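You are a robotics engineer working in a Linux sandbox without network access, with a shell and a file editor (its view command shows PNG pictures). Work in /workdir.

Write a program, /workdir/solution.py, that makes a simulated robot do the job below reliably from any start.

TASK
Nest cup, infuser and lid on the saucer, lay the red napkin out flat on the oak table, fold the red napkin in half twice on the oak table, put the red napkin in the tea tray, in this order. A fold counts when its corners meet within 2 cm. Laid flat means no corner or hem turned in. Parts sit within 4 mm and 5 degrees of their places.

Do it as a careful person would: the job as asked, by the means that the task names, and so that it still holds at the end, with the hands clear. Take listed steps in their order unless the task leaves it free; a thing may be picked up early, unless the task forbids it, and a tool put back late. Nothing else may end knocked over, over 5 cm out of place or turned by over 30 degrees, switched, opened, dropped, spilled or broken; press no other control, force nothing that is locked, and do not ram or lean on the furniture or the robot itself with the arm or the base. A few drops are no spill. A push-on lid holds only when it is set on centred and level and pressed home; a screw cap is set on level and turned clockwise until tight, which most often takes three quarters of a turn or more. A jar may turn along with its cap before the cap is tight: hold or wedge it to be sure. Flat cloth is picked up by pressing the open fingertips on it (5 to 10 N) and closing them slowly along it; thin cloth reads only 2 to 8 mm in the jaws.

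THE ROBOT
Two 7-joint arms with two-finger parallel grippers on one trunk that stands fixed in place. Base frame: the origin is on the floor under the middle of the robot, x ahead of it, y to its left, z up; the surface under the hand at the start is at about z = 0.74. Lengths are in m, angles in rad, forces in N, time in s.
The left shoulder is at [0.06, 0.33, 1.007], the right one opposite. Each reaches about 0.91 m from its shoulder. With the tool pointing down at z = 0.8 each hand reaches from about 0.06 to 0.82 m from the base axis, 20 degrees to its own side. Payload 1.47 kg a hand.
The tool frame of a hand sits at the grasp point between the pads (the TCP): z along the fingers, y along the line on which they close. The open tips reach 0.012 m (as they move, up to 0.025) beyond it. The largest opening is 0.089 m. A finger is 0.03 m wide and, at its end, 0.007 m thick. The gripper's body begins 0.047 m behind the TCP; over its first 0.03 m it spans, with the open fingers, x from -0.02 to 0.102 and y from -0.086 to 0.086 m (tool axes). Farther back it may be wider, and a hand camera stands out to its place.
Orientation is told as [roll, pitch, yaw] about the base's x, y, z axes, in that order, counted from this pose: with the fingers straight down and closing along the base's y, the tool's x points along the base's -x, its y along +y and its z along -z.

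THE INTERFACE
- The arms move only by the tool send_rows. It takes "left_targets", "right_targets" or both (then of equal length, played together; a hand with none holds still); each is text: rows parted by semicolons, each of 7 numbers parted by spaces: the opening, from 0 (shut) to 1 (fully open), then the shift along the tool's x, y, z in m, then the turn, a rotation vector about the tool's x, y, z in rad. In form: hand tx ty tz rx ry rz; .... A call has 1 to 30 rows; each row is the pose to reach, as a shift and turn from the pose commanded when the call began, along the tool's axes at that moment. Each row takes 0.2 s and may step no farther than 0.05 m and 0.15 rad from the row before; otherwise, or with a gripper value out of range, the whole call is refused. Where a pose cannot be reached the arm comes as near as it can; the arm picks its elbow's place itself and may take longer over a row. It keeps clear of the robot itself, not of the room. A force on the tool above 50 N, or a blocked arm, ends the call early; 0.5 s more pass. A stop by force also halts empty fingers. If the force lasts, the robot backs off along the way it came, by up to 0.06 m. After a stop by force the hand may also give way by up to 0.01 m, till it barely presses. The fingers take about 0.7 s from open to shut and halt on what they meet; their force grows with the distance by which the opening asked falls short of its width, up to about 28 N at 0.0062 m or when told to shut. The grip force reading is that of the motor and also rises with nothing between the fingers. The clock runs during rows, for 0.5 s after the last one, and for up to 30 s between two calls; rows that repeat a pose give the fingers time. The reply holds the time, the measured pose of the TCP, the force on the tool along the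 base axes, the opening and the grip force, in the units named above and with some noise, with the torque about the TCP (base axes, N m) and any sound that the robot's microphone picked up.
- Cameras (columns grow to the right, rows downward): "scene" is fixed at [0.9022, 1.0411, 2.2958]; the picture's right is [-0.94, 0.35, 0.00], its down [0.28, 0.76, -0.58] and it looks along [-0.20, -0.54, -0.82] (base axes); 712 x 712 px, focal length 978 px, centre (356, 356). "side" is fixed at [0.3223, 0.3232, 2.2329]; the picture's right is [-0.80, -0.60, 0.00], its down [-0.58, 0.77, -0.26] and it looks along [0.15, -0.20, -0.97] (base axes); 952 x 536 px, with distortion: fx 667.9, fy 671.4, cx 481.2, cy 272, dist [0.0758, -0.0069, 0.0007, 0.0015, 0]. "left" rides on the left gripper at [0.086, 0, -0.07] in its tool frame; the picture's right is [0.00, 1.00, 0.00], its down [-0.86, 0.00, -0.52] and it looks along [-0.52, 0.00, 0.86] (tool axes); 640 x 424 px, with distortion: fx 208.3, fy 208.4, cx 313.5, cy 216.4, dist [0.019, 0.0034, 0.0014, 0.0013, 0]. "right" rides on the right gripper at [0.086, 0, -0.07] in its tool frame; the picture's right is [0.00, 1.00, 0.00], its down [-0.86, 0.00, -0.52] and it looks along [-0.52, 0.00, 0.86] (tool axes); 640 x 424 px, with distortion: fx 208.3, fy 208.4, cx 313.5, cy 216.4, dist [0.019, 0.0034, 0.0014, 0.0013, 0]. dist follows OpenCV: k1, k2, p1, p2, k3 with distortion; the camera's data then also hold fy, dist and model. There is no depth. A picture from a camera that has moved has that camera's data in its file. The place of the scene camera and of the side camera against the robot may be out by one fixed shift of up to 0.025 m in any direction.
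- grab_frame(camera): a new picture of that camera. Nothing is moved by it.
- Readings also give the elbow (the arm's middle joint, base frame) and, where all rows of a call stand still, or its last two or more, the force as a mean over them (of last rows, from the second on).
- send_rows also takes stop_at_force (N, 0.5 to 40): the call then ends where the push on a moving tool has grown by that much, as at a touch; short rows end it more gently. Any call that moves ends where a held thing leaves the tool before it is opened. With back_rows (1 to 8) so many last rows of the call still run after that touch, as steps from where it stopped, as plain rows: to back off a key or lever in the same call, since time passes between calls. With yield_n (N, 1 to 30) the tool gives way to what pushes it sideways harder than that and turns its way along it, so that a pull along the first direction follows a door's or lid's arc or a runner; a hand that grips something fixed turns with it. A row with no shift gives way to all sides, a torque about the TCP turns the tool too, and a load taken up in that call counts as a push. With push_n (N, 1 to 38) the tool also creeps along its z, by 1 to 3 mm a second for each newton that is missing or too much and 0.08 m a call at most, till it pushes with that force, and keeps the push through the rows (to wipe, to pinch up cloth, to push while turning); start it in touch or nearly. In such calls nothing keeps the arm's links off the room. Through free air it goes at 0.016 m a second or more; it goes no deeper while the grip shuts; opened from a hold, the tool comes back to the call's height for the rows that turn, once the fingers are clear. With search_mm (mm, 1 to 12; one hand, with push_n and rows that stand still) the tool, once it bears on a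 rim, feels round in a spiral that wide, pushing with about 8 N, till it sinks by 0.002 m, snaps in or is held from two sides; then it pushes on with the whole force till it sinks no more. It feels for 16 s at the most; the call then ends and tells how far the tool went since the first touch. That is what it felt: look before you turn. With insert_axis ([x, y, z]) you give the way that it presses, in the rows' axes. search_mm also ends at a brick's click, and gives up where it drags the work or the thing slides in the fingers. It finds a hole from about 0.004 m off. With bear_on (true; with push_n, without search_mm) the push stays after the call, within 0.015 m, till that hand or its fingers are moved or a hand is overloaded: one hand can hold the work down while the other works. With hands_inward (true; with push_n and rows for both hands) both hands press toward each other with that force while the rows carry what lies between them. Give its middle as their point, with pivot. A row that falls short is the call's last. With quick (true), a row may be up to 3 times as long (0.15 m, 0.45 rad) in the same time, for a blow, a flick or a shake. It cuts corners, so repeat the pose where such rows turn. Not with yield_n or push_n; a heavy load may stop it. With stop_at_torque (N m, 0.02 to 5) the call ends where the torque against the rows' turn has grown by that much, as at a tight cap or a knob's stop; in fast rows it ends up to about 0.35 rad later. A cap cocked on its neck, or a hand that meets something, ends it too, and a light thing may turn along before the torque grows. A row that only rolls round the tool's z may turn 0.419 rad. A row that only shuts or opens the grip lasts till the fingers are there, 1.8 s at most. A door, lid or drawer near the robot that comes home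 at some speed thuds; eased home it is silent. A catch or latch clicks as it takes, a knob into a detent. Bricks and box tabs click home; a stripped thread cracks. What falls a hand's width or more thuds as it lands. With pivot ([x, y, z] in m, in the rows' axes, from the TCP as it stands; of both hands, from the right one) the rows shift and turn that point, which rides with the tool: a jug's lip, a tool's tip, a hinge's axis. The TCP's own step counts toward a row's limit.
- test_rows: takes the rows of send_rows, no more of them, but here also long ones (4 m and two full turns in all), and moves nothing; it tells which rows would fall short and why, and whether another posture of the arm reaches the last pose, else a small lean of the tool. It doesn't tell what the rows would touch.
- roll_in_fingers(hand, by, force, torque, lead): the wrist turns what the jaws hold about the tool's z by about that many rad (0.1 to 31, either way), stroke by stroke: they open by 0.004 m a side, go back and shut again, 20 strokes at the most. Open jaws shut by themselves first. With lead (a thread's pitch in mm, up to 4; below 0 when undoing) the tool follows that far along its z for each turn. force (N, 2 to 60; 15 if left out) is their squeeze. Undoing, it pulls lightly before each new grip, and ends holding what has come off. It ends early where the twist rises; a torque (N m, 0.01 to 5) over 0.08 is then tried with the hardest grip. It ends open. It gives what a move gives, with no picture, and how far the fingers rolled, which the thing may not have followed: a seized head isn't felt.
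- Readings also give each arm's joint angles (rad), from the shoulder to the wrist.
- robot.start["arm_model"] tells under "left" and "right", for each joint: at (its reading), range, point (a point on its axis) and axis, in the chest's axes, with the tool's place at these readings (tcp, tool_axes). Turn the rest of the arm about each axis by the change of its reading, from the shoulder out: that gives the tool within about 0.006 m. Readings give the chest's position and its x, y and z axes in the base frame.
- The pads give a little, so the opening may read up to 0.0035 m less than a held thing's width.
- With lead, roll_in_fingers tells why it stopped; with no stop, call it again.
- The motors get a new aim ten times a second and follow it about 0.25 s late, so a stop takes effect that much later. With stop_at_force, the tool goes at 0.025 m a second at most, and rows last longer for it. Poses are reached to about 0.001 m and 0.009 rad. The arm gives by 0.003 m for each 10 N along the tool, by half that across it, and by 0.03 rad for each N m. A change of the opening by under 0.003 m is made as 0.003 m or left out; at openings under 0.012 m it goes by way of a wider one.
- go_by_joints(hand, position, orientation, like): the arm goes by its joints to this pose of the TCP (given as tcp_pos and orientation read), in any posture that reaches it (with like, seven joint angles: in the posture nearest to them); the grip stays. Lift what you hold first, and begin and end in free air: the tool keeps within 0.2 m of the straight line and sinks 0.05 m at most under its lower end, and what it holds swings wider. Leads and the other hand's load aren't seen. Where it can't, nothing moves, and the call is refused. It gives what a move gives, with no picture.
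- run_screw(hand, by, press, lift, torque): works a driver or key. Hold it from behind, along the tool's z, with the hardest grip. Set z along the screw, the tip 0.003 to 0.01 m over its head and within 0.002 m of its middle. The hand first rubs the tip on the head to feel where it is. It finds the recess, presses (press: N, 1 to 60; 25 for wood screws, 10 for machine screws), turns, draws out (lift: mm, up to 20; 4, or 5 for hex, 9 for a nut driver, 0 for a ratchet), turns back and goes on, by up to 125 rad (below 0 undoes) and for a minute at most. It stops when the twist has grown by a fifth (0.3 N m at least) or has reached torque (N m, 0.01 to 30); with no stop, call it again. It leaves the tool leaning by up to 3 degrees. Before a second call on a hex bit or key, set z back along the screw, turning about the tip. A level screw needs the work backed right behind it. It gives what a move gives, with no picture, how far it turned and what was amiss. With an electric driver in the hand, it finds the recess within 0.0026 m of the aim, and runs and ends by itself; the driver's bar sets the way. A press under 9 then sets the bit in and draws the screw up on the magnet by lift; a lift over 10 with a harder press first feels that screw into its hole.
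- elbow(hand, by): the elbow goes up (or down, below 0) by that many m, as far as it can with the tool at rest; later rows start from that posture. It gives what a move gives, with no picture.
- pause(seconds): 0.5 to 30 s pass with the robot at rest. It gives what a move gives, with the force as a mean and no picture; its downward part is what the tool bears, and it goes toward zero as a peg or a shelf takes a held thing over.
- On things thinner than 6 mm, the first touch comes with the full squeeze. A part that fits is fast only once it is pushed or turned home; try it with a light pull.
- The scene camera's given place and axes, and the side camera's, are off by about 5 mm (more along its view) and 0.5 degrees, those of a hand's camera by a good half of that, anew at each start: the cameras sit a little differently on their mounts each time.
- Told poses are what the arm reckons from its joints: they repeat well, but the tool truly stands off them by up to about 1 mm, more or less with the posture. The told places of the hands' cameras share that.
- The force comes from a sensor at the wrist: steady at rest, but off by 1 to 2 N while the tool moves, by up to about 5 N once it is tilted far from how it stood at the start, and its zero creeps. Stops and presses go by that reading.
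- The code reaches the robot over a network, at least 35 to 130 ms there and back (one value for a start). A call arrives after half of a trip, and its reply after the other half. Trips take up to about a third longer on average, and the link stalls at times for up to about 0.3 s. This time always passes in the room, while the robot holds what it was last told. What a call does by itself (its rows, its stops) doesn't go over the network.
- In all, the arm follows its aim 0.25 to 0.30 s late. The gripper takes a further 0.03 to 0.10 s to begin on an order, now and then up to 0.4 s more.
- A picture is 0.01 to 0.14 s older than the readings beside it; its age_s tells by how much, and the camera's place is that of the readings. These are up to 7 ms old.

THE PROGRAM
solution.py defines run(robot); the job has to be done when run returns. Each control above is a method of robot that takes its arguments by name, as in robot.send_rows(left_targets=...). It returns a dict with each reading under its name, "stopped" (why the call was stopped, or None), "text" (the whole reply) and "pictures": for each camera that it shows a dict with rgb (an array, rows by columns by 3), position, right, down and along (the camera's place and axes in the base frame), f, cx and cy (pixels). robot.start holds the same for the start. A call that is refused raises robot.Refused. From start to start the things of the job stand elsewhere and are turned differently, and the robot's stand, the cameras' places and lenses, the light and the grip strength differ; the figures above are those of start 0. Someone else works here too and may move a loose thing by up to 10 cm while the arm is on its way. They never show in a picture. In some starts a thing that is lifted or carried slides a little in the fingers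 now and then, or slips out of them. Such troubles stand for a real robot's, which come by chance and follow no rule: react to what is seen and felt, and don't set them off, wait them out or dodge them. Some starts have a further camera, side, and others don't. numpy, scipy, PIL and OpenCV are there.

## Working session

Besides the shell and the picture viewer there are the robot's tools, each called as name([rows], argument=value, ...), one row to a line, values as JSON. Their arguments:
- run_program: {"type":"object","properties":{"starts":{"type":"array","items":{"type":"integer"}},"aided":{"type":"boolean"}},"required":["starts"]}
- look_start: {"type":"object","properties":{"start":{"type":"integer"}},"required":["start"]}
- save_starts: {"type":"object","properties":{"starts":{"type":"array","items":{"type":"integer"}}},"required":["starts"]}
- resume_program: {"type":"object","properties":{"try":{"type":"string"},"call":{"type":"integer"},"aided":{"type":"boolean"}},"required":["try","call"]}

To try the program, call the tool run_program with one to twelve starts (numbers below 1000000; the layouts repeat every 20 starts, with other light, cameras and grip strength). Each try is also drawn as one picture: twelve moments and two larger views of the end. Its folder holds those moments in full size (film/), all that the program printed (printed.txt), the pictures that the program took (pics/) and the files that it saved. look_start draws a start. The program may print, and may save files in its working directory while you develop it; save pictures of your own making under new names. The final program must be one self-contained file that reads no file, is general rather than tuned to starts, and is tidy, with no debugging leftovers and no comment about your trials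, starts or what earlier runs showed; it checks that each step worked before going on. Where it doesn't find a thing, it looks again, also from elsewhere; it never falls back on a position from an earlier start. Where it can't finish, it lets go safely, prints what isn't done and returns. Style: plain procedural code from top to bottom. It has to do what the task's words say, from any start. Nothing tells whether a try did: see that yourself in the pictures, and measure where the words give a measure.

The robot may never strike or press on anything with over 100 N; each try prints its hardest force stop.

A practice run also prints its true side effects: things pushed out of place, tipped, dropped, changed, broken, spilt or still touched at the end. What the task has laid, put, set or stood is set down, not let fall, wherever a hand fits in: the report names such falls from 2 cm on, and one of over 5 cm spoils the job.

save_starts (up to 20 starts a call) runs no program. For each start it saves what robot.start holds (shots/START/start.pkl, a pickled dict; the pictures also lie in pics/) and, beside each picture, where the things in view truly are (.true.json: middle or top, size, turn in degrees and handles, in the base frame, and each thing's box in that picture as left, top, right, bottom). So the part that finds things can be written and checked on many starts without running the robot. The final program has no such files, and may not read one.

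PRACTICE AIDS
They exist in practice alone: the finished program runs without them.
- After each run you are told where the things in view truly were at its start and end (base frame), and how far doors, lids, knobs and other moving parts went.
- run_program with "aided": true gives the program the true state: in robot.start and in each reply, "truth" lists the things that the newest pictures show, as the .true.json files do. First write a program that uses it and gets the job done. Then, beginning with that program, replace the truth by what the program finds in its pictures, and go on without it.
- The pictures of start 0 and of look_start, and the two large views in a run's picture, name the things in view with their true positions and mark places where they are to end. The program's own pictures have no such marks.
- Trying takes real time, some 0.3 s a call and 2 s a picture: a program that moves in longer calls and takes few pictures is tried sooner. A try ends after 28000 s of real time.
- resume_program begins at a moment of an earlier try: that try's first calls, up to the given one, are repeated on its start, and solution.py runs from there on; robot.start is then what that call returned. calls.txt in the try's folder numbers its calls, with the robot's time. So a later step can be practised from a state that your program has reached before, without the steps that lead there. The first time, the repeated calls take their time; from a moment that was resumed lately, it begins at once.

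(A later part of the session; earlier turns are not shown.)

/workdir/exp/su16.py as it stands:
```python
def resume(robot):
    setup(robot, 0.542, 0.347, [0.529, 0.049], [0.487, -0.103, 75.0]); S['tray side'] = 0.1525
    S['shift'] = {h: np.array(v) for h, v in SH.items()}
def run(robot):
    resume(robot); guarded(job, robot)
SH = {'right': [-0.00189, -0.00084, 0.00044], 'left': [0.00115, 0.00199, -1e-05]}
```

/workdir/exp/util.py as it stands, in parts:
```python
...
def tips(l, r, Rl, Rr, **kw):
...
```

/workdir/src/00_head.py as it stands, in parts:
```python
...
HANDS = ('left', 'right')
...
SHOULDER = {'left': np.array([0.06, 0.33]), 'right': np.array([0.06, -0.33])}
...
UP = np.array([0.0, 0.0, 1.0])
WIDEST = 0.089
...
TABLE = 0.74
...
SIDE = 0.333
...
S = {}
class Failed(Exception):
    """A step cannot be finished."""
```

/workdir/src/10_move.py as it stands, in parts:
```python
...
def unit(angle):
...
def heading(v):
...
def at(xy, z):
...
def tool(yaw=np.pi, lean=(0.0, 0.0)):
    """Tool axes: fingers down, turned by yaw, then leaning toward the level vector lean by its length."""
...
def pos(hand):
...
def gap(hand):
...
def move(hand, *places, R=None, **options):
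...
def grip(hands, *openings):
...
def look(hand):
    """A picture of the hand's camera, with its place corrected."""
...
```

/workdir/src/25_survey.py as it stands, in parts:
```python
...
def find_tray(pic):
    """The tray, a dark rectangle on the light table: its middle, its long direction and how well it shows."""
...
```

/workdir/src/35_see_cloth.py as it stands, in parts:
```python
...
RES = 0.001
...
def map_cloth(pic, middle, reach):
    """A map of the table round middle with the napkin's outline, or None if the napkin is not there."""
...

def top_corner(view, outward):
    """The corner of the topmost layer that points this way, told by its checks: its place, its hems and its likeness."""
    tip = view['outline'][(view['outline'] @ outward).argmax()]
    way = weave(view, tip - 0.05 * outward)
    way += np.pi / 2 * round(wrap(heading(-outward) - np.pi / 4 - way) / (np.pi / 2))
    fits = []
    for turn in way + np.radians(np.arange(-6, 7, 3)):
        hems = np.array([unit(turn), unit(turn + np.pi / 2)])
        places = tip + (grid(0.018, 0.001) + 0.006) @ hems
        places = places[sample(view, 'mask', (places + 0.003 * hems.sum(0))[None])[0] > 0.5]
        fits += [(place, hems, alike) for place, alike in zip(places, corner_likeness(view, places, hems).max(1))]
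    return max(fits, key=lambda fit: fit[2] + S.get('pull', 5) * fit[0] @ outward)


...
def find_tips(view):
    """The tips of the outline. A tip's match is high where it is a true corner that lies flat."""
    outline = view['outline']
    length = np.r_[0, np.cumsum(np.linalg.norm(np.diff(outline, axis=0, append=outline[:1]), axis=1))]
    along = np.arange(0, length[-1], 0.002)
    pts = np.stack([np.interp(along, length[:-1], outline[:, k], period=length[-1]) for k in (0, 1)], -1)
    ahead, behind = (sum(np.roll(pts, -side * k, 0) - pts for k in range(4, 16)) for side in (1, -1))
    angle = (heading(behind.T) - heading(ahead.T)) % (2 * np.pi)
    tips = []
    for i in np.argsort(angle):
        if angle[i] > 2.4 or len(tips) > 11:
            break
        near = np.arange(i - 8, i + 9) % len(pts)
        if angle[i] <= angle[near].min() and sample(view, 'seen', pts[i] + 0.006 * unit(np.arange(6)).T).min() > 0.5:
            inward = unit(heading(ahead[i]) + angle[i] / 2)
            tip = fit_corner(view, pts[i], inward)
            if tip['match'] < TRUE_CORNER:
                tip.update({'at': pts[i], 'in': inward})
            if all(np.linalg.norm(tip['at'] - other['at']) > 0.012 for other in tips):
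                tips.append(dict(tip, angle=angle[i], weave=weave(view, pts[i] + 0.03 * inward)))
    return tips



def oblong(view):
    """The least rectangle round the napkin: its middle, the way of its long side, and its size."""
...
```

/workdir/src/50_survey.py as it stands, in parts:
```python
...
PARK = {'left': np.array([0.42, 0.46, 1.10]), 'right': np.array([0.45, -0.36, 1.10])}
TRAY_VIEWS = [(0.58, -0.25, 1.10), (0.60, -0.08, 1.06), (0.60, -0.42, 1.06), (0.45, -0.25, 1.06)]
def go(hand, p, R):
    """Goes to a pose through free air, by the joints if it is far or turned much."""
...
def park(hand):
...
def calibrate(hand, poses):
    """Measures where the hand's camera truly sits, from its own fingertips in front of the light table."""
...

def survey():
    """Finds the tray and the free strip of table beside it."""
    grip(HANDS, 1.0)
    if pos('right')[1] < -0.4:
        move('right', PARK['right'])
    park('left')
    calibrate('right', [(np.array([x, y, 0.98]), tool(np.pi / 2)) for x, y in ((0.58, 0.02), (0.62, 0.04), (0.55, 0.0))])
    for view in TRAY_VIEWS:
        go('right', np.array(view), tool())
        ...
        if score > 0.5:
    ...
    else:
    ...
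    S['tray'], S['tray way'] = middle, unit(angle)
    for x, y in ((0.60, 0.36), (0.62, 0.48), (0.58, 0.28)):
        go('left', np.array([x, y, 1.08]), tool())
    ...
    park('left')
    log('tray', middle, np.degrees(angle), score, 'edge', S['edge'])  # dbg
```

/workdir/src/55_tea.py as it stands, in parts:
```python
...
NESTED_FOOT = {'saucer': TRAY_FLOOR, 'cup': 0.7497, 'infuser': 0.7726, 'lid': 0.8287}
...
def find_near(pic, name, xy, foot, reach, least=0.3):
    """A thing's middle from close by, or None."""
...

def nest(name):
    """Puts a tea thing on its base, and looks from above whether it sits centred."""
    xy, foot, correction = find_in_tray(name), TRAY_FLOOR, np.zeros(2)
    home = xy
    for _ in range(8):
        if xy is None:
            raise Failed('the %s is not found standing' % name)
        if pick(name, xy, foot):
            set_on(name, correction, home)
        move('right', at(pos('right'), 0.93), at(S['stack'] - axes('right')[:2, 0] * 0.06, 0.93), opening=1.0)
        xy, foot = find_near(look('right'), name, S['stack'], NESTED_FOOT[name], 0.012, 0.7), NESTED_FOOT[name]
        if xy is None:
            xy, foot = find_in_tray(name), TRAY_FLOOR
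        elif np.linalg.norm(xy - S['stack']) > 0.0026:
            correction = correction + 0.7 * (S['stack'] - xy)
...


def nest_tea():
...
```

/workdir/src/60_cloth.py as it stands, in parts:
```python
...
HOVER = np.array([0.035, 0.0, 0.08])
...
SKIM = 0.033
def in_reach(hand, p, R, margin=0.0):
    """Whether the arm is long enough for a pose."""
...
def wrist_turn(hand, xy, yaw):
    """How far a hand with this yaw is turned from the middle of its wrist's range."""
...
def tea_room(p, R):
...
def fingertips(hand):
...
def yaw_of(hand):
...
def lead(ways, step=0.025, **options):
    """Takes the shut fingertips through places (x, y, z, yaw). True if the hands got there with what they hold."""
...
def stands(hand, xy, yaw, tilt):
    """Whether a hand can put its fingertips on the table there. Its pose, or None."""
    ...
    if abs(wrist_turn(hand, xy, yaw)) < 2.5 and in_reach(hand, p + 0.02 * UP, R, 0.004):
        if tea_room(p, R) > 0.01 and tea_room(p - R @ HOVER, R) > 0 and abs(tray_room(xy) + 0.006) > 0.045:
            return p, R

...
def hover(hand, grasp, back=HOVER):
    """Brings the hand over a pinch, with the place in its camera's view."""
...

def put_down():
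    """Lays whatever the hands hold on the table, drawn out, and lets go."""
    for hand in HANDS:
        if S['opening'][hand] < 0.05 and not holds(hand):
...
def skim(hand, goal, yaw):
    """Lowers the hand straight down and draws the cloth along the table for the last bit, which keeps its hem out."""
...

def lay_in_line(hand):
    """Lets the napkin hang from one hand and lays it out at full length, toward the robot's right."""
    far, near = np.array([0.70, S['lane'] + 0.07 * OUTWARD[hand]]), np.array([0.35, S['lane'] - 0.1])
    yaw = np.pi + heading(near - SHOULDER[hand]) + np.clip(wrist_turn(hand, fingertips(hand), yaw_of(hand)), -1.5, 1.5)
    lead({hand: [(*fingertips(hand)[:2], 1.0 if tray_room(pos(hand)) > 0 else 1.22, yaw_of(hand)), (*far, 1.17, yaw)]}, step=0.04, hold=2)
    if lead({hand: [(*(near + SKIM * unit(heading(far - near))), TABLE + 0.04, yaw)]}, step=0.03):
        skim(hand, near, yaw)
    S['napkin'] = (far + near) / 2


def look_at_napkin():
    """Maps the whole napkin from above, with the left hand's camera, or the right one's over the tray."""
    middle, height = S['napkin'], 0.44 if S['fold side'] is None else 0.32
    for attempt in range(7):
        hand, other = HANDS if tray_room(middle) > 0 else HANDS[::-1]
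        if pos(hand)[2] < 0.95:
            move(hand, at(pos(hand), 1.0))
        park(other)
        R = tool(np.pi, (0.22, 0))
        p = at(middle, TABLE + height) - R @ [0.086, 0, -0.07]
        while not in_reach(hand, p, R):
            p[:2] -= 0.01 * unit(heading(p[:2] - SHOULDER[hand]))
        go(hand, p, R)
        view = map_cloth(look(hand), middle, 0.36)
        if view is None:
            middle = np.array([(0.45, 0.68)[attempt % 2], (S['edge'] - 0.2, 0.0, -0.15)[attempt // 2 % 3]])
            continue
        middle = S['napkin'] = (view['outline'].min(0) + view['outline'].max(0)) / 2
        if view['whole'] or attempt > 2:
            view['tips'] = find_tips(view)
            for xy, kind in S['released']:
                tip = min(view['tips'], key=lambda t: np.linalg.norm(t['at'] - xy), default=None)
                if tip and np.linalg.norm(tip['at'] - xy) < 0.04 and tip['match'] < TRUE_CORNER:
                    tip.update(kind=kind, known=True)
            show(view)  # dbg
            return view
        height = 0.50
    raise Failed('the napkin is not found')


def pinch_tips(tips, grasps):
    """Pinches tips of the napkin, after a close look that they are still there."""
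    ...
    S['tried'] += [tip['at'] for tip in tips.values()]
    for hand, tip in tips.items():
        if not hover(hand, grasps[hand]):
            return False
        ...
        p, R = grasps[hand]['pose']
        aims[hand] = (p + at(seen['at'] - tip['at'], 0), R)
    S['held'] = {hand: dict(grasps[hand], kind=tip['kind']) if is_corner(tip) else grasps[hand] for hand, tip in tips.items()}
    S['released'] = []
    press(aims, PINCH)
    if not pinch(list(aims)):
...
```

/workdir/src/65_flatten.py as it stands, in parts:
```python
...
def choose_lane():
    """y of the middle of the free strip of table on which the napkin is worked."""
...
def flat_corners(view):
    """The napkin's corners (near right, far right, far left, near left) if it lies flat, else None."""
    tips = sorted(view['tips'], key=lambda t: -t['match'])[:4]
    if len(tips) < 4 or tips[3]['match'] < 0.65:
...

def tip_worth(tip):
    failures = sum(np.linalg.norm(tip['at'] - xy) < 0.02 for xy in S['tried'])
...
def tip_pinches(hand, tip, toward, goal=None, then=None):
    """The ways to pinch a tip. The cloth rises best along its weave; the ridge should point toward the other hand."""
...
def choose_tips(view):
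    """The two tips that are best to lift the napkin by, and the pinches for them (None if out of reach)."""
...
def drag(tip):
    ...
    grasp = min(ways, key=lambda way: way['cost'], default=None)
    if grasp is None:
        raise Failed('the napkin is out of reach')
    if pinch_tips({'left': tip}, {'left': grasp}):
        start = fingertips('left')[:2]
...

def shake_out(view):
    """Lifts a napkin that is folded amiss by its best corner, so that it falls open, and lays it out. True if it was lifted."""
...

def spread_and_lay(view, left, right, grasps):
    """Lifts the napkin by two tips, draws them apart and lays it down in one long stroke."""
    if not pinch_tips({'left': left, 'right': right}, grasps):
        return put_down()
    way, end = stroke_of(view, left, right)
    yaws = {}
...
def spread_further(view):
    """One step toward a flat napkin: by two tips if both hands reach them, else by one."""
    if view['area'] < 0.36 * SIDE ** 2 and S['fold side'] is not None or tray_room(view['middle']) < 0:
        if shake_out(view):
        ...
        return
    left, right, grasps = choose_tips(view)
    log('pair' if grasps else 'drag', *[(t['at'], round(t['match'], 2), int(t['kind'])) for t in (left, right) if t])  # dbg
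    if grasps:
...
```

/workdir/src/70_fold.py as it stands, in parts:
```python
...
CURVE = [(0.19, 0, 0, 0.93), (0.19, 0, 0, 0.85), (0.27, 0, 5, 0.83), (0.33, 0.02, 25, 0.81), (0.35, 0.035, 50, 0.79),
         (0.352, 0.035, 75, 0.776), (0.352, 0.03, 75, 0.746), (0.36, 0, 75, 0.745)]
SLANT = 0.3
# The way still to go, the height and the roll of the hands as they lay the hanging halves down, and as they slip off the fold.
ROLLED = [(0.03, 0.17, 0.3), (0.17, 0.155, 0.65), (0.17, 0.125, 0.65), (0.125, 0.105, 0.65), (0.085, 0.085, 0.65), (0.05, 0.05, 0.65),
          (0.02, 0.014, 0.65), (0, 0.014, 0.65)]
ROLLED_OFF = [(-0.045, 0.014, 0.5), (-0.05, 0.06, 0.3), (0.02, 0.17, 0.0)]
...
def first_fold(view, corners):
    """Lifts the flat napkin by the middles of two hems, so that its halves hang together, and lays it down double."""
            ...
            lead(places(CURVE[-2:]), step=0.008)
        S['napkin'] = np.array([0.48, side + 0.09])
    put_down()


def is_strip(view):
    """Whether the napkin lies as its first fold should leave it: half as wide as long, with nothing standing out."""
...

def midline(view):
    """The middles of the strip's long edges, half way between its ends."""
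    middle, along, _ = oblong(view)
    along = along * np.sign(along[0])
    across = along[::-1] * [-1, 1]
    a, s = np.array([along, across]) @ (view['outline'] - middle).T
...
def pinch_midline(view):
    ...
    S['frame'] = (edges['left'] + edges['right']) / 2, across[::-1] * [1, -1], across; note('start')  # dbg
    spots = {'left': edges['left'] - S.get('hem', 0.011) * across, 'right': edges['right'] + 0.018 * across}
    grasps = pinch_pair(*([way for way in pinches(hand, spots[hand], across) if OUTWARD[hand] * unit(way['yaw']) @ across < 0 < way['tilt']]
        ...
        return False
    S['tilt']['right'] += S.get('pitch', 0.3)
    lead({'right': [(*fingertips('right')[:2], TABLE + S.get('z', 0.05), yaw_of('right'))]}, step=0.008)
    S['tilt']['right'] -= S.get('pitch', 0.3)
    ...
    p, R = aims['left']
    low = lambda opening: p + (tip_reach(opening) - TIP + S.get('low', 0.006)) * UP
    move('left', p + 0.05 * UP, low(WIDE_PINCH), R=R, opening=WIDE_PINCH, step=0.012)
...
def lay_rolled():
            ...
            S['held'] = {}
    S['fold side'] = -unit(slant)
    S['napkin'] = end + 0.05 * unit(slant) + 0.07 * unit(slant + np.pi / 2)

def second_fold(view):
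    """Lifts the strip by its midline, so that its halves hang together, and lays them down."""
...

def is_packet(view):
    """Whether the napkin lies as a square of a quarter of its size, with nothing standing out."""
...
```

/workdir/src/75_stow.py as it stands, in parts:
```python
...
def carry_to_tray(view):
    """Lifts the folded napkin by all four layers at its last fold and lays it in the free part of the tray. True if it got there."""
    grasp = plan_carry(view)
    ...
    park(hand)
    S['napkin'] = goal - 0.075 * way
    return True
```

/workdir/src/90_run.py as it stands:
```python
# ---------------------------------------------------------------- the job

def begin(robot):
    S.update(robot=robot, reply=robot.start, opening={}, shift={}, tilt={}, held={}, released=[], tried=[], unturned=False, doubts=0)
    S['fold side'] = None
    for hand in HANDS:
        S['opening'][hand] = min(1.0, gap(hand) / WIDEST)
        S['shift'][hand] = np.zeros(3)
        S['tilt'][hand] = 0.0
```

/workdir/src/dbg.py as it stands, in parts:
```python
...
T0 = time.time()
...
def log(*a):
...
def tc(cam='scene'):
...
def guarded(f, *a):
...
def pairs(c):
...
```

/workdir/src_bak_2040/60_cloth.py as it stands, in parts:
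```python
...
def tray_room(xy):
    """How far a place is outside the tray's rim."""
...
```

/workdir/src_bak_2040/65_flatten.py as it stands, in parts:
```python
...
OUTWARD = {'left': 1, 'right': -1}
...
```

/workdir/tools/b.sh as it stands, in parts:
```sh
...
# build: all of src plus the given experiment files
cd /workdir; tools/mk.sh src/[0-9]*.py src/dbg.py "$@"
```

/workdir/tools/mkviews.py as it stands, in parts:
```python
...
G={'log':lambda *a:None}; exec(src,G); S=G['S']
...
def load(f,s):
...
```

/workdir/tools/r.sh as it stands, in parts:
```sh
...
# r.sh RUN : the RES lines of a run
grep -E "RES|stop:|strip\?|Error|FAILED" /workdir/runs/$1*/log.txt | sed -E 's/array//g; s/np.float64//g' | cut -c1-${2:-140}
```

View /workdir/view/m.png

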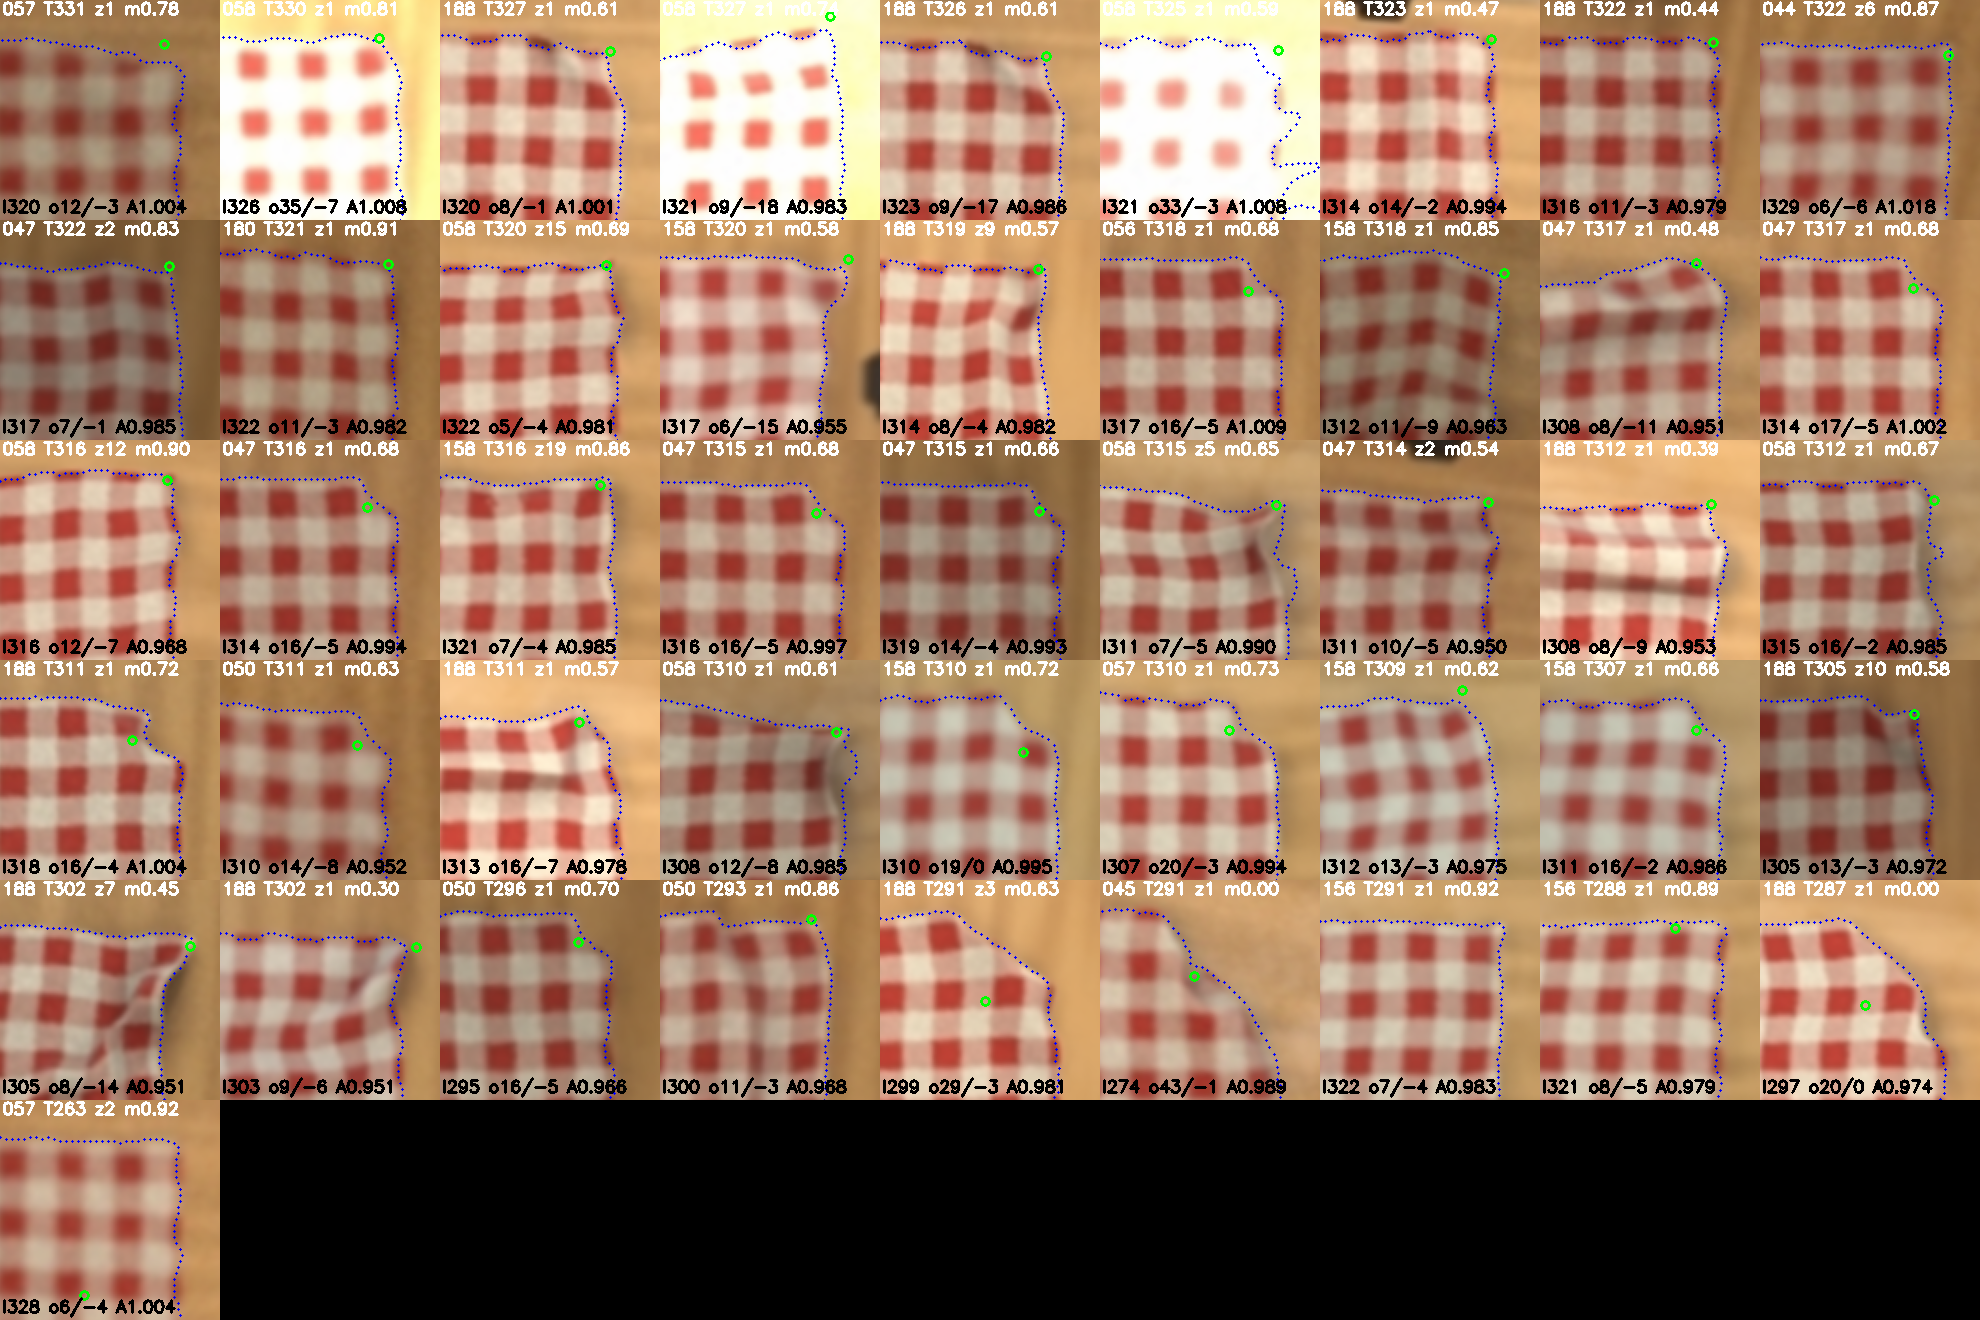

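```bash
cd /workdir; python - <<'E'
def sub(f,a,b,n=1):
    s=open(f).read(); assert s.count(a)>=1,(f,a); open(f,'w').write(s.replace(a,b) if n==0 else s.replace(a,b,n))
def cut(f,a,b,new):
    s=open(f).read(); i=s.index(a); j=s.index(b,i) if b else len(s); open(f,'w').write(s[:i]+new+s[j:])
# --- seeing
sub('src/35_see_cloth.py',"fit[2] + S.get('pull', 5) * fit[0] @ outward","fit[2] + 5 * fit[0] @ outward")
sub('src/35_see_cloth.py',"    tip = view['outline'][(view['outline'] @ outward).argmax()]\n","    tip = outermost(view, outward)\n")
sub('src/35_see_cloth.py',"def top_corner(",'''def outermost(view, way):
    return view['outline'][(view['outline'] @ way).argmax()]


def top_corner(''')
sub('src/35_see_cloth.py',"    return tips\n\n\n\n","    return tips\n\n\n")
# --- survey
cut('src/50_survey.py',"def survey():","    for x, y in ((0.60, 0.36)",'''def locate_tray():
    for view in TRAY_VIEWS:
        go('right', np.array(view), tool())
        middle, angle, score = find_tray(look('right'))
        if score > 0.5:
            S['tray'], S['tray way'] = middle, unit(angle)
            log('tray', middle, np.degrees(angle), score)  # dbg
            return
    raise Failed('the tea tray is not found')


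def survey():
    """Finds the tray and the table's left edge, and measures how the hands' cameras sit."""
    grip(HANDS, 1.0)
    if pos('right')[1] < -0.4:
        move('right', PARK['right'])
    park('left')
    calibrate('right', [(np.array([x, y, 0.98]), tool(np.pi / 2)) for x, y in ((0.58, 0.02), (0.62, 0.04), (0.55, 0.0))])
    locate_tray()
''')
sub('src/50_survey.py',"    log('tray', middle, np.degrees(angle), score, 'edge', S['edge'])  # dbg\n","    log('edge', S['edge'])  # dbg\n")
# --- tea
sub('src/55_tea.py',"        nest(name)\n    park('right')\n",'''        nest(name)


def check_stack():
    """Looks where the tray and the tea things stand now, and that the lid still tops them."""
    locate_tray()
    for back in (0.06, 0.02, 0.1):
        move('right', at(S['stack'] - [back, 0], 1.02), at(S['stack'] - [back, 0], 0.96), R=tool(), opening=1.0)
        seen = find_near(look('right'), 'lid', S['stack'], NESTED_FOOT['lid'], 0.12, 0.55)
        if seen is not None:
            S['stack'] = seen
            return park('right')
    raise Failed('the tea things do not stand nested any more')
''')
# --- cloth handling
sub('src/60_cloth.py',"""        if tea_room(p, R) > 0.01 and tea_room(p - R @ HOVER, R) > 0 and abs(tray_room(xy) + 0.006) > 0.045:
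""","""        wrist = p - R @ (HOVER + 0.247 * UP)
        if min(tea_room(p, R) - 0.01, tea_room(p - R @ HOVER, R), abs(tray_room(xy) + 0.006) - 0.045, np.hypot(*wrist[:2]) - 0.2) > 0:
""")
cut('src/60_cloth.py',"def lay_in_line","        if view is None:\n            middle",'''def lay_in_line(hand):
    """Lets the napkin hang from one hand and lays it out at full length, toward the robot's right."""
    far, near = np.array([0.70, S['lane'] + 0.07 * OUTWARD[hand]]), np.array([0.35, S['lane'] - 0.1])
    start = fingertips(hand)[:2]
    yaw = np.pi + heading(near - SHOULDER[hand]) + np.clip(wrist_turn(hand, start, yaw_of(hand)), -1.5, 1.5)
    rise = [(*start, 1.0, yaw_of(hand))]
    if tray_room(start) < 0:
        start = start + 0.06 * unit(heading(start - S['stack']))
        rise = [(*start, z, yaw_of(hand)) for z in (0.95, 1.35)] + [(0.45, S['tray side'] + 0.12, 1.35, yaw)]
    lead({hand: rise + [(*far, 1.17, yaw)]}, step=0.04, hold=2)
    if lead({hand: [(*(near + SKIM * unit(heading(far - near))), TABLE + 0.04, yaw)]}, step=0.03):
        skim(hand, near, yaw)
    S['napkin'] = (far + near) / 2


def napkin_hand():
    """The hand that works the napkin alone: the left one on the table, the right one over the tray."""
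    return 'left' if tray_room(S['napkin']) > 0 else 'right'


def look_down(xy, height, reach):
    """Maps the cloth round a place from a height above it."""
    hand = napkin_hand()
    if pos(hand)[2] < 0.95 and height > 0.2:
        move(hand, at(pos(hand), 1.0))
    park(HANDS[hand == 'left'])
    R = tool(np.pi, (0.22, 0))
    p = at(xy, TABLE + height) - R @ [0.086, 0, -0.07]
    while tea_room(p, R) < 0.025:
        p[2] += 0.01
    while not in_reach(hand, p, R):
        p[:2] -= 0.01 * unit(heading(p[:2] - SHOULDER[hand]))
    go(hand, p, R)
    return map_cloth(look(hand), xy, reach)


def look_at_napkin():
    """Maps the whole napkin and finds its tips."""
    height = 0.32 if S['folds'] == 2 else 0.44
    for attempt in range(9):
        view = look_down(S['napkin'], height, 0.36)
''')
cut('src/60_cloth.py',"            middle = np.array([(0.45, 0.68)","        if view['whole']",'''            S['napkin'] = np.array([(0.45, 0.68)[attempt % 2], (S['edge'] - 0.2, 0.0, -0.25, -0.45)[attempt // 2 % 4]])
            height = 0.44
            continue
        S['napkin'] = (view['outline'].min(0) + view['outline'].max(0)) / 2
''')
sub('src/60_cloth.py',"""    for hand, tip in tips.items():
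        if not hover(hand, grasps[hand]):""","""    for hand, tip in sorted(tips.items(), reverse=True):
        if not hover(hand, grasps[hand]):""")
sub('src/60_cloth.py',"""        aims[hand] = (p + at(seen['at'] - tip['at'], 0), R)
""","""        aims[hand] = (p + at(seen['at'] - tip['at'], 0), R)
        if len(aims) < len(tips):
            move(hand, aims[hand][0] + 0.035 * UP)
""")
# --- flatten
cut('src/65_flatten.py',"    tips = sorted(view['tips'], key=lambda t: -t['match'])[:4]","def tip_worth",'''    _, along, _ = oblong(view)
    if len(view['tips']) < 4 or view['area'] < 0.97 * SIDE ** 2:
        return None
    ways = sorted((unit(heading(along) + np.pi / 4 + k * np.pi / 2) for k in range(4)), key=heading)
    corners = np.array([max((tip['at'] for tip in view['tips']), key=lambda xy: xy @ way) for way in ways])
    sides = np.roll(corners, -1, 0) - corners
    lengths = np.linalg.norm(sides, axis=1)
    out = np.max([(view['outline'] - c) @ [s[1], -s[0]] / max(n, RES) for c, s, n in zip(corners, sides, lengths)], axis=0)
    log('   flat?', lengths, 'area %.4f' % view['area'], 'out %.4f %.4f' % (out.min(), out.max()), [round(t['match'], 2) for t in view['tips']])  # dbg
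    if lengths.min() > SIDE - 0.011 and np.abs(out).max() < 0.011:
        return corners


''')
cut('src/65_flatten.py',"def shake_out","def spread_and_lay",'''def shake_out(view, ways=()):
    """Lifts the napkin by one corner, if it can by one that points one of these ways, so that it falls open, and lays it out."""
    hand = napkin_hand()
    inner = {'at': view['middle'], 'in': unit(0), 'match': 0.0, 'angle': np.pi, 'weave': 0.0}
    loose = lambda tip: any((tip['at'] - view['middle']) @ way > 0.1 and tip['in'] @ way < -0.8 for way in ways)
    options = [(tip_worth(tip) + 2 * loose(tip) - way['cost'], tip, way) for tip in view['tips'] + [inner]
               for side in (-1, 1) for way in tip_pinches(hand, tip, unit(heading(tip['in']) + side * 0.7))]
    if not options:
        raise Failed('the napkin is out of reach')
    _, tip, grasp = max(options, key=lambda option: option[0])
    log('shake', hand, tip['at'], round(tip['match'], 2))  # dbg
    if pinch_tips({hand: tip}, {hand: grasp}):
        S['folds'] = 0
        lay_in_line(hand)
    put_down()


''')
cut('src/65_flatten.py',"    if view['area'] < 0.36 * SIDE ** 2 and S['fold side']","    left, right, grasps = choose_tips(view)\n    log",'''    if napkin_hand() == 'right':
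        return shake_out(view)
''')
# --- folds
sub('src/70_fold.py',"        S['napkin'] = np.array([0.48, side + 0.09])\n","        S['napkin'], S['folds'], S['fold side'] = np.array([0.48, side + 0.09]), 1, unit(np.radians(-CURVE[-1][2]))\n")
cut('src/70_fold.py',"def is_strip","def midline","")
sub('src/70_fold.py',"    S['fold side'] = -unit(slant)\n","    S['folds'], S['fold side'] = 2, -unit(slant)\n")
sub('src/70_fold.py',"(0.17, 0.155, 0.65), (0.17, 0.125, 0.65), (0.125, 0.105, 0.65)","(0.185, 0.15, 0.65), (0.16, 0.125, 0.65), (0.125, 0.105, 0.65)")
for a,b in (("S.get('hem', 0.011)","0.011"),("S.get('pitch', 0.3)","0.3"),("S.get('z', 0.05)","0.05"),("S.get('low', 0.006)","0.006")): sub('src/70_fold.py',a,b,0)
cut('src/70_fold.py',"def is_packet",None,'''def fold_side(view):
    """The way from the folded napkin's middle to its last fold."""
    along = oblong(view)[1]
    return max((unit(heading(along) + k * np.pi / 2) for k in range(4)), key=lambda way: way @ S['fold side'])


def loose_corners(view):
    """The ways from the folded napkin's middle to where its corners should meet."""
    return [unit(heading(fold_side(view)) + turn) for turn in (-0.75 * np.pi, 0.75 * np.pi)[:3 - S['folds']]]


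def corners_meet(view, outward, limit):
    """Looks closely whether the corners that show lie together, and whether the top layer leaves as much for those under it."""
    close = look_down(outermost(view, outward) - 0.02 * outward, 0.17, 0.12)
    if close is None:
        return False
    corner, _, alike = top_corner(close, outward)
    seen = np.array([corner] + [outermost(close, unit(heading(outward) + turn)) for turn in (-0.5, 0, 0.5)])
    spread = np.linalg.norm(seen[:, None] - seen, axis=-1).max()
    inside = (view['outline'] - corner) @ unit(heading(-outward) + np.array([-0.25, 0.25]) * np.pi)
    widths = [np.median([0, *inside[(abs(inside[:, 1 - k] - 0.04) < 0.02) & (inside[:, k] > 0.1), k]]) for k in (0, 1)]
    log('RES corner', 'spread %.1f alike %.2f' % (spread * 1000, alike), np.round(np.array(widths) * 1000, 1), 'true', true_pairs())  # dbg
    show_close(close, seen)  # dbg
    least, most = TOP_LAYER[S['folds']]
    return spread < limit and alike > 0.88 and all(least < width < most for width in sorted(widths)[:S['folds']])


def is_folded(view, limit):
    """Whether the napkin lies as its folds should leave it, with its corners within limit of each other."""
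    size = oblong(view)[2]
    log('RES folded?', S['folds'], size, 'fill %.3f' % (view['area'] / size.prod()), 'true', true_pairs())  # dbg
    if np.abs(size - [SIDE / S['folds'] + 0.008, SIDE / 2 + 0.008]).max() > 0.015 or view['area'] < 0.9 * size.prod():
        return False
    neat = all(corners_meet(view, outward, limit) for outward in loose_corners(view))
    move(napkin_hand(), at(pos(napkin_hand()), 0.97))
    return neat
''')
sub('src/70_fold.py',"SLANT = 0.3\n","SLANT = 0.3\n# The least and the most width of the top layer after each fold.\nTOP_LAYER = {1: (0.155, 0.170), 2: (0.158, 0.172)}\n")
# --- stow
sub('src/75_stow.py',"""    middle, along, _ = oblong(view)
    outward = max((unit(heading(along) + k * np.pi / 2) for k in range(4)), key=lambda way: way @ S['fold side'])
""","""    middle, outward = oblong(view)[0], fold_side(view)
    S['fold side'] = outward
""")
sub('src/75_stow.py',"free part of the tray. True if it got there.","free part of the tray.")
sub('src/75_stow.py',"    if grasp is None:\n        return False\n","    if grasp is None:\n        return\n")
sub('src/75_stow.py',"        put_down()\n        return False\n","        return put_down()\n",0)
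sub('src/75_stow.py',"    S['napkin'] = goal - 0.075 * way\n    return True\n","    S['napkin'], S['fold side'] = goal - 0.075 * way, way\n")
open('src/90_run.py','w').write('''

# ---------------------------------------------------------------- the job

STEPS = ['nest the cup, the infuser and the lid on the saucer', 'lay the napkin flat', 'fold it twice', 'put it in the tray']


def begin(robot):
    S.update(robot=robot, reply=robot.start, opening={}, shift={}, tilt={}, held={}, released=[], tried=[], unturned=False, doubts=0,
             folds=0, done=0)
    for hand in HANDS:
        S['opening'][hand] = min(1.0, gap(hand) / WIDEST)
        S['shift'][hand] = np.zeros(3)
        S['tilt'][hand] = 0.0


def work_napkin():
    """Looks at the napkin and takes the step that its state asks for, till it lies folded in the tray.

    A fold whose corners do not meet is opened and made anew."""
    tries = 0
    for _ in range(70):
        if dbg_stop(): raise Failed('time')  # dbg
        view, folds = look_at_napkin(), S['folds']
        dbg_view(view)  # dbg
        stowed = tray_room(view['outline']).max() < -0.008
        if folds == 0:
            corners = flat_corners(view)
            S['done'] = 1 if corners is None else 2
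            if corners is None:
                spread_further(view)
            else:
                first_fold(view, corners)
        elif tries > 3 or not is_folded(view, 0.019 if stowed else 0.016):
            S['done'] = 1
            shake_out(view, loose_corners(view))
        elif folds == 1:
            second_fold(view)
        elif stowed:
            S['done'] = 4
            return
        else:
            S['done'] = 3
            park(napkin_hand())
            check_stack()
            carry_to_tray(view)
        tries = tries + 1 if S['folds'] == folds else 0
    raise Failed('the napkin does not come to lie as it should')


def run(robot):
    begin(robot)
    try:
        survey()
        nest_tea()
        check_stack()
        S['done'] = 1
        choose_lane()
        log('lane', S['lane'], S['tray side'], S['edge'], S['stack'], S['tray'], np.degrees(heading(S['tray way'])), S['shift'])  # dbg
        work_napkin()
        check_stack()
        print('Done.')
    except (Failed, robot.Refused) as trouble:
        print('Stopped: %s. Not done: %s.' % (trouble, '; '.join(STEPS[S['done']:] or STEPS[:1])))
        if S['held']:
            put_down()
    for hand in HANDS:
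        park(hand)
''')
s=open('src/dbg.py').read()
s+='''
def true_pairs():
    return pairs(tc()) if 'truth' in S['robot'].start else ''
def dbg_stop():
    return time.time() - T0 > S.get('cap', 1e9)
def dbg_view(view):
    pickle.dump(({k: view[k] for k in ('outline', 'area', 'middle', 'tips', 'corner')}, S['folds'], S.get('fold side'), S['stack'], S['tray'], S['tray way']), open('view%02d.pkl' % S['v'], 'wb'))
def show_close(v, seen):
    im = np.uint8(np.clip(v['top'] - 8, 0, 255))[::-1, ::-1].copy(); n = im.shape[0]
    im = cv2.resize(im, None, fx=3, fy=3, interpolation=cv2.INTER_CUBIC)
    P = lambda p: (int(round(3 * (n - 0.5 - (p[1] - v['corner'][1]) / RES))), int(round(3 * (n - 0.5 - (p[0] - v['corner'][0]) / RES))))
    for p in v['outline'][::2]: cv2.circle(im, P(p), 1, (0, 0, 255), -1)
    if 'truth' in S['robot'].start:
        for p in tc(): cv2.circle(im, P(p), 5, (0, 255, 255), 1)
    for k, p in enumerate(seen): cv2.drawMarker(im, P(p), (0, 255, 0) if k == 0 else (255, 0, 0), cv2.MARKER_CROSS, 10, 1)
    S['c'] = S.get('c', 0) + 1
    im = im[n * 3 // 2 - 150:n * 3 // 2 + 150, n * 3 // 2 - 150:n * 3 // 2 + 150].copy()
    cv2.putText(im, 't%.0f' % S['reply']['time'], (3, 292), 0, 0.6, (255, 255, 255), 2)
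    cv2.imwrite('c%02d.jpg' % S['c'], im[:, :, ::-1])
'''
open('src/dbg.py','w').write(s)
open('exp/w3.py','w').write('''
whole = run
def run(robot):
    S['cap'] = 1750
    guarded(whole, robot)
''')
E
cat > tools/fl2.py <<'E'
import sys; sys.path.insert(0,'/workdir/tools')
from mkviews import *
M=pickle.load(open('/workdir/view/maps.pkl','rb')); acc=[];rej=[]
for kind,d,tm,t,D,v in M:
    if kind!='flat' or d[:3] in('053','055','056','057','156'): continue
    c=np.array(t['own_corners']); m=c.mean(0); c=c[np.argsort(np.arctan2(c[:,1]-m[1],c[:,0]-m[0]))]; ts=np.linalg.norm(np.roll(c,-1,0)-c,axis=1).min()
    (rej if G['flat_corners'](v) is None else acc).append('%s:%d/%d'%(d[:3],ts*1000,(c[:,2].max()-0.74)*1000))
k=lambda s:-int(s[4:7])
print('acc',*sorted(acc,key=k)); print('rej',*sorted(rej,key=k)[:14])
E
python tools/fl2.py; cat tools/b.sh
```

```text
acc 158:334/3 180:334/4 158:332/6 158:332/8 058:331/2 058:331/7 180:331/7 158:330/4 180:330/7 047:329/12 180:329/1 047:328/13 158:328/5 188:328/3 058:327/8 188:327/5 188:327/1 188:327/1 158:326/9 188:326/8 058:325/6 044:322/6 047:322/12 180:321/1 058:320/15
rej 058:330/4 188:330/3 058:327/2 180:326/8 188:326/1 058:325/1 188:323/1 188:322/1 058:321/2 158:320/10 188:319/9 158:318/2 047:317/3 047:317/9
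#!/bin/bash
# build: all of src plus the given experiment files
cd /workdir; tools/mk.sh src/[0-9]*.py src/dbg.py "$@"
```

```bash
cd /workdir; python - <<'E'
def sub(f,a,b,n=1):
    s=open(f).read(); assert s.count(a)>=1,(f,a); open(f,'w').write(s.replace(a,b) if n==0 else s.replace(a,b,n))
def cut(f,a,b,new):
    s=open(f).read(); i=s.index(a); j=s.index(b,i) if b else len(s); open(f,'w').write(s[:i]+new+s[j:])
sub('src/50_survey.py',"def locate_tray():\n",'def locate_tray():\n    """Looks from one place after another where the tray stands. True if it shows."""\n')
sub('src/50_survey.py',"            return\n    raise Failed('the tea tray is not found')\n","            return True\n    return False\n")
sub('src/50_survey.py',"    locate_tray()\n","    if not locate_tray():\n        raise Failed('the tea tray is not found')\n")
cut('src/55_tea.py',"def check_stack",None,'''def locate_stack():
    """Looks where the tray and the nested things stand now. True if the lid shows on top of them."""
    park('left')
    locate_tray()
    for back in (0.06, 0.02, 0.1):
        move('right', at(S['stack'] - [back, 0], 1.02), at(S['stack'] - [back, 0], 0.95), R=tool(), opening=1.0)
        seen = find_near(look('right'), 'lid', S['stack'], NESTED_FOOT['lid'], 0.12, 0.55)
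        if seen is not None:
            S['stack'] = seen
            break
    park('right')
    return seen is not None
''')
sub('src/90_run.py',"            park(napkin_hand())\n            check_stack()\n","            locate_stack()\n")
sub('src/90_run.py',"        nest_tea()\n        check_stack()\n","        nest_tea()\n        locate_tray()\n")
sub('src/90_run.py',"        check_stack()\n        print","        if not locate_stack():\n            raise Failed('the lid does not show on the nested things any more')\n        print")
E
cat > exp/q5.py <<'E'
def job(robot):
    S.update(napkin=np.array([0.48, S['lane']]), folds=1, done=2); S['fold side'] = unit(np.radians(-75))
    real = is_folded
    def forced(view, limit):
        ok = real(view, limit); log('RES ok', ok)
        if napkin_hand() == 'right':
            log('RES stowed', tray_room(view['outline']).max()); return False
        return True
    globals()['is_folded'] = forced
    real_spread = spread_further
    def stop(view): raise Failed('end of test')
    globals()['spread_further'] = stop
    work_napkin()
E
tools/b.sh exp/su16.py exp/q5.py
```

```text
built
```

resume_program(try="116_start16", call=122, aided=true)

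```text
start 16: the program ran to its end; ended at 403 s after 129 calls; force stops 0; side effects: none; picture: runs/199_start16/film.png
truly, at the start (base frame, m): green cup middle [0.439, -0.069, 0.783], turned 75.0 degrees; steel infuser middle [0.545, -0.098, 0.777], turned 75.0 degrees; green lid middle [0.466, -0.18, 0.761], turned 75.0 degrees; red napkin middle [0.625, 0.385, 0.756], its own corners [[0.659, 0.438, 0.74], [0.722, 0.393, 0.747], [0.698, 0.253, 0.741], [0.494, 0.433, 0.741]], 34% lying open; oak table top [0.624, -0.085, 0.74], turned 90.0 degrees; tea tray top [0.487, -0.103, 0.746], turned -105.0 degrees; tea tray middle [0.487, -0.103, 0.751], turned -105.0 degrees; saucer middle [0.529, 0.049, 0.752], turned 75.0 degrees
truly, at the end (base frame, m): green cup middle [0.438, -0.059, 0.783], turned 80.0 degrees; steel infuser middle [0.553, -0.088, 0.777], turned 75.0 degrees; green lid middle [0.442, -0.243, 0.761], turned 73.0 degrees; red napkin middle [0.333, 0.216, 0.758], its own corners [[0.385, 0.235, 0.756], [0.385, 0.238, 0.756], [0.374, 0.179, 0.771], [0.38, 0.246, 0.765]], 12% lying open; oak table top [0.624, -0.085, 0.74], turned 90.0 degrees; tea tray top [0.487, -0.103, 0.746], turned -105.0 degrees; tea tray middle [0.487, -0.103, 0.751], turned -105.0 degrees
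FAILED end of test
```

```bash
cd /workdir; grep -vE "TRUE|uneven" runs/199*/log.txt | sed -E 's/array//g; s/np.float64//g' | cut -c1-150; python tools/mont.py view/m.png 5 380 runs/199*/v*.jpg runs/199*/c*.jpg
```

```text
 206.1    4 RES folded? 1 [0.3405 0.1711] fill 0.961 true [  5.  10. 333. 333. 338. 338.]
 210.0    6    stop: [('left hand out of reach, approached as far as the arm can', 'row 8 (row 8: joint 2, 4 at its end (1 is at the shoulder); short 
 210.0    8 RES corner spread 4.5 alike 0.94 [157.6 337.6] true [  5.  10. 333. 333. 338. 338.]
 212.8   11 RES corner spread 5.2 alike 0.99 [331.2 164.8] true [  5.  10. 333. 333. 338. 338.]
 214.6   13 RES ok True
 214.6   14 RES start a [-169 -168  164  169] s [76 70 81 80] z [ 1 10  1  1] max 338 tip [90 84] 0.0424 0.0421
 219.4   17    shift [-0. -5.] likeness 0.98 overlap 0.98
 224.3   21    shift [-0. -1.] likeness 0.98 overlap 0.98
 236.0   49    pinched [0.0031]
 238.0   58 RES raised a [-137 -136  135  140] s [62 57 66 65] z [1 9 1 1] max 277 tip [ 0 99] 0.0356 0.0031
 244.0   78 RES pinch a [-117 -116  107  111] s [69 65 75 74] z [1 9 1 1] max 228 tip [-1 67] 0.0036 0.0031
 249.3  100 RES deeper a [-112 -112  102  107] s [70 67 75 75] z [1 5 2 1] max 220 tip [-2 67] 0.0036 0.0031
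 249.3  101    rolled [0.46 0.2 ] 0.15 0.13157399292722863
 255.2  133 RES hang a [-208 -197 -211 -208] s [130 127 128 123] z [24 27 36 25] max 17 tip [-185  131] 0.0036 0.0031
 261.3  167 RES down a [-123 -113 -117 -124] s [135 136 134 132] z [1 1 4 2] max 12 tip [  0 133] 0.0036 0.0031
 269.1  188 RES end a [-125 -115 -119 -126] s [135 136 134 132] z [1 1 4 2] max 12 tip [-19 132] 0.0229 0.0221
 277.8  196 RES folded? 2 [0.177  0.1711] fill 0.952 true [ 4.  6.  6.  7. 10. 12.]
 280.0  198 RES corner spread 7.9 alike 0.99 [165.2 164.9] true [ 4.  6.  6.  7. 10. 12.]
 281.8  200 RES ok True
 286.0  204 tray [ 0.49  -0.105] 73.5 0.71552134
 290.3  207    near lid [ 0.4728 -0.0422] 0.28
 292.3  209    near lid [ 0.4803 -0.0448] 0.25
 294.3  211    near lid [ 0.4569 -0.0469] 0.30
 296.6  213 RES carry a [85 75 80 87] s [83 84 82 80] z [1 1 4 2] max 12 tip [-31 204] 0.0229 0.0889
 296.6  213    carry right [0.284  0.9588] [ 0.49  -0.105] 0.15 -1.4635170241963185 0 -1.966054955972539
 300.8  216    shift [-0. -5.] likeness 0.93 overlap 0.98
 317.8  269    pinched [0.0039]
 317.8  270 RES pinch a [90 80 81 92] s [85 85 78 81] z [1 1 5 2] max 12 tip [-32 204] 0.0229 0.0039
 327.7  324 RES hang a [181 161 192 184] s [70 74 68 68] z [ 7 10 25  8] max 36 tip [-526 -214] 0.0229 0.0039
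 333.3  357 RES down a [115 107  95 112] s [63 72 62 62] z [ 9  7 14 10] max 20 tip [-526 -214] 0.0229 0.0039
 345.1  397 RES end a [173 165 154 172] s [68 75 73 68] z [13  9 17 14] max 20 tip [-526 -214] 0.0229 0.0616
 351.8  406 RES folded? 2 [0.1815 0.1758] fill 0.838 true [ 1. 11. 12. 14. 19. 20.]
 351.8  406 RES ok False
 351.8  406 RES stowed -0.026449612206174755
 351.8  406 shake right [ 0.5053 -0.2889] 0.28
 355.3  409    close look right 1 [-1.6812  2.    ] 0.28 0.36
 370.4  465    pinched [0.0044]
 402.6  579 FAILED end of test
```

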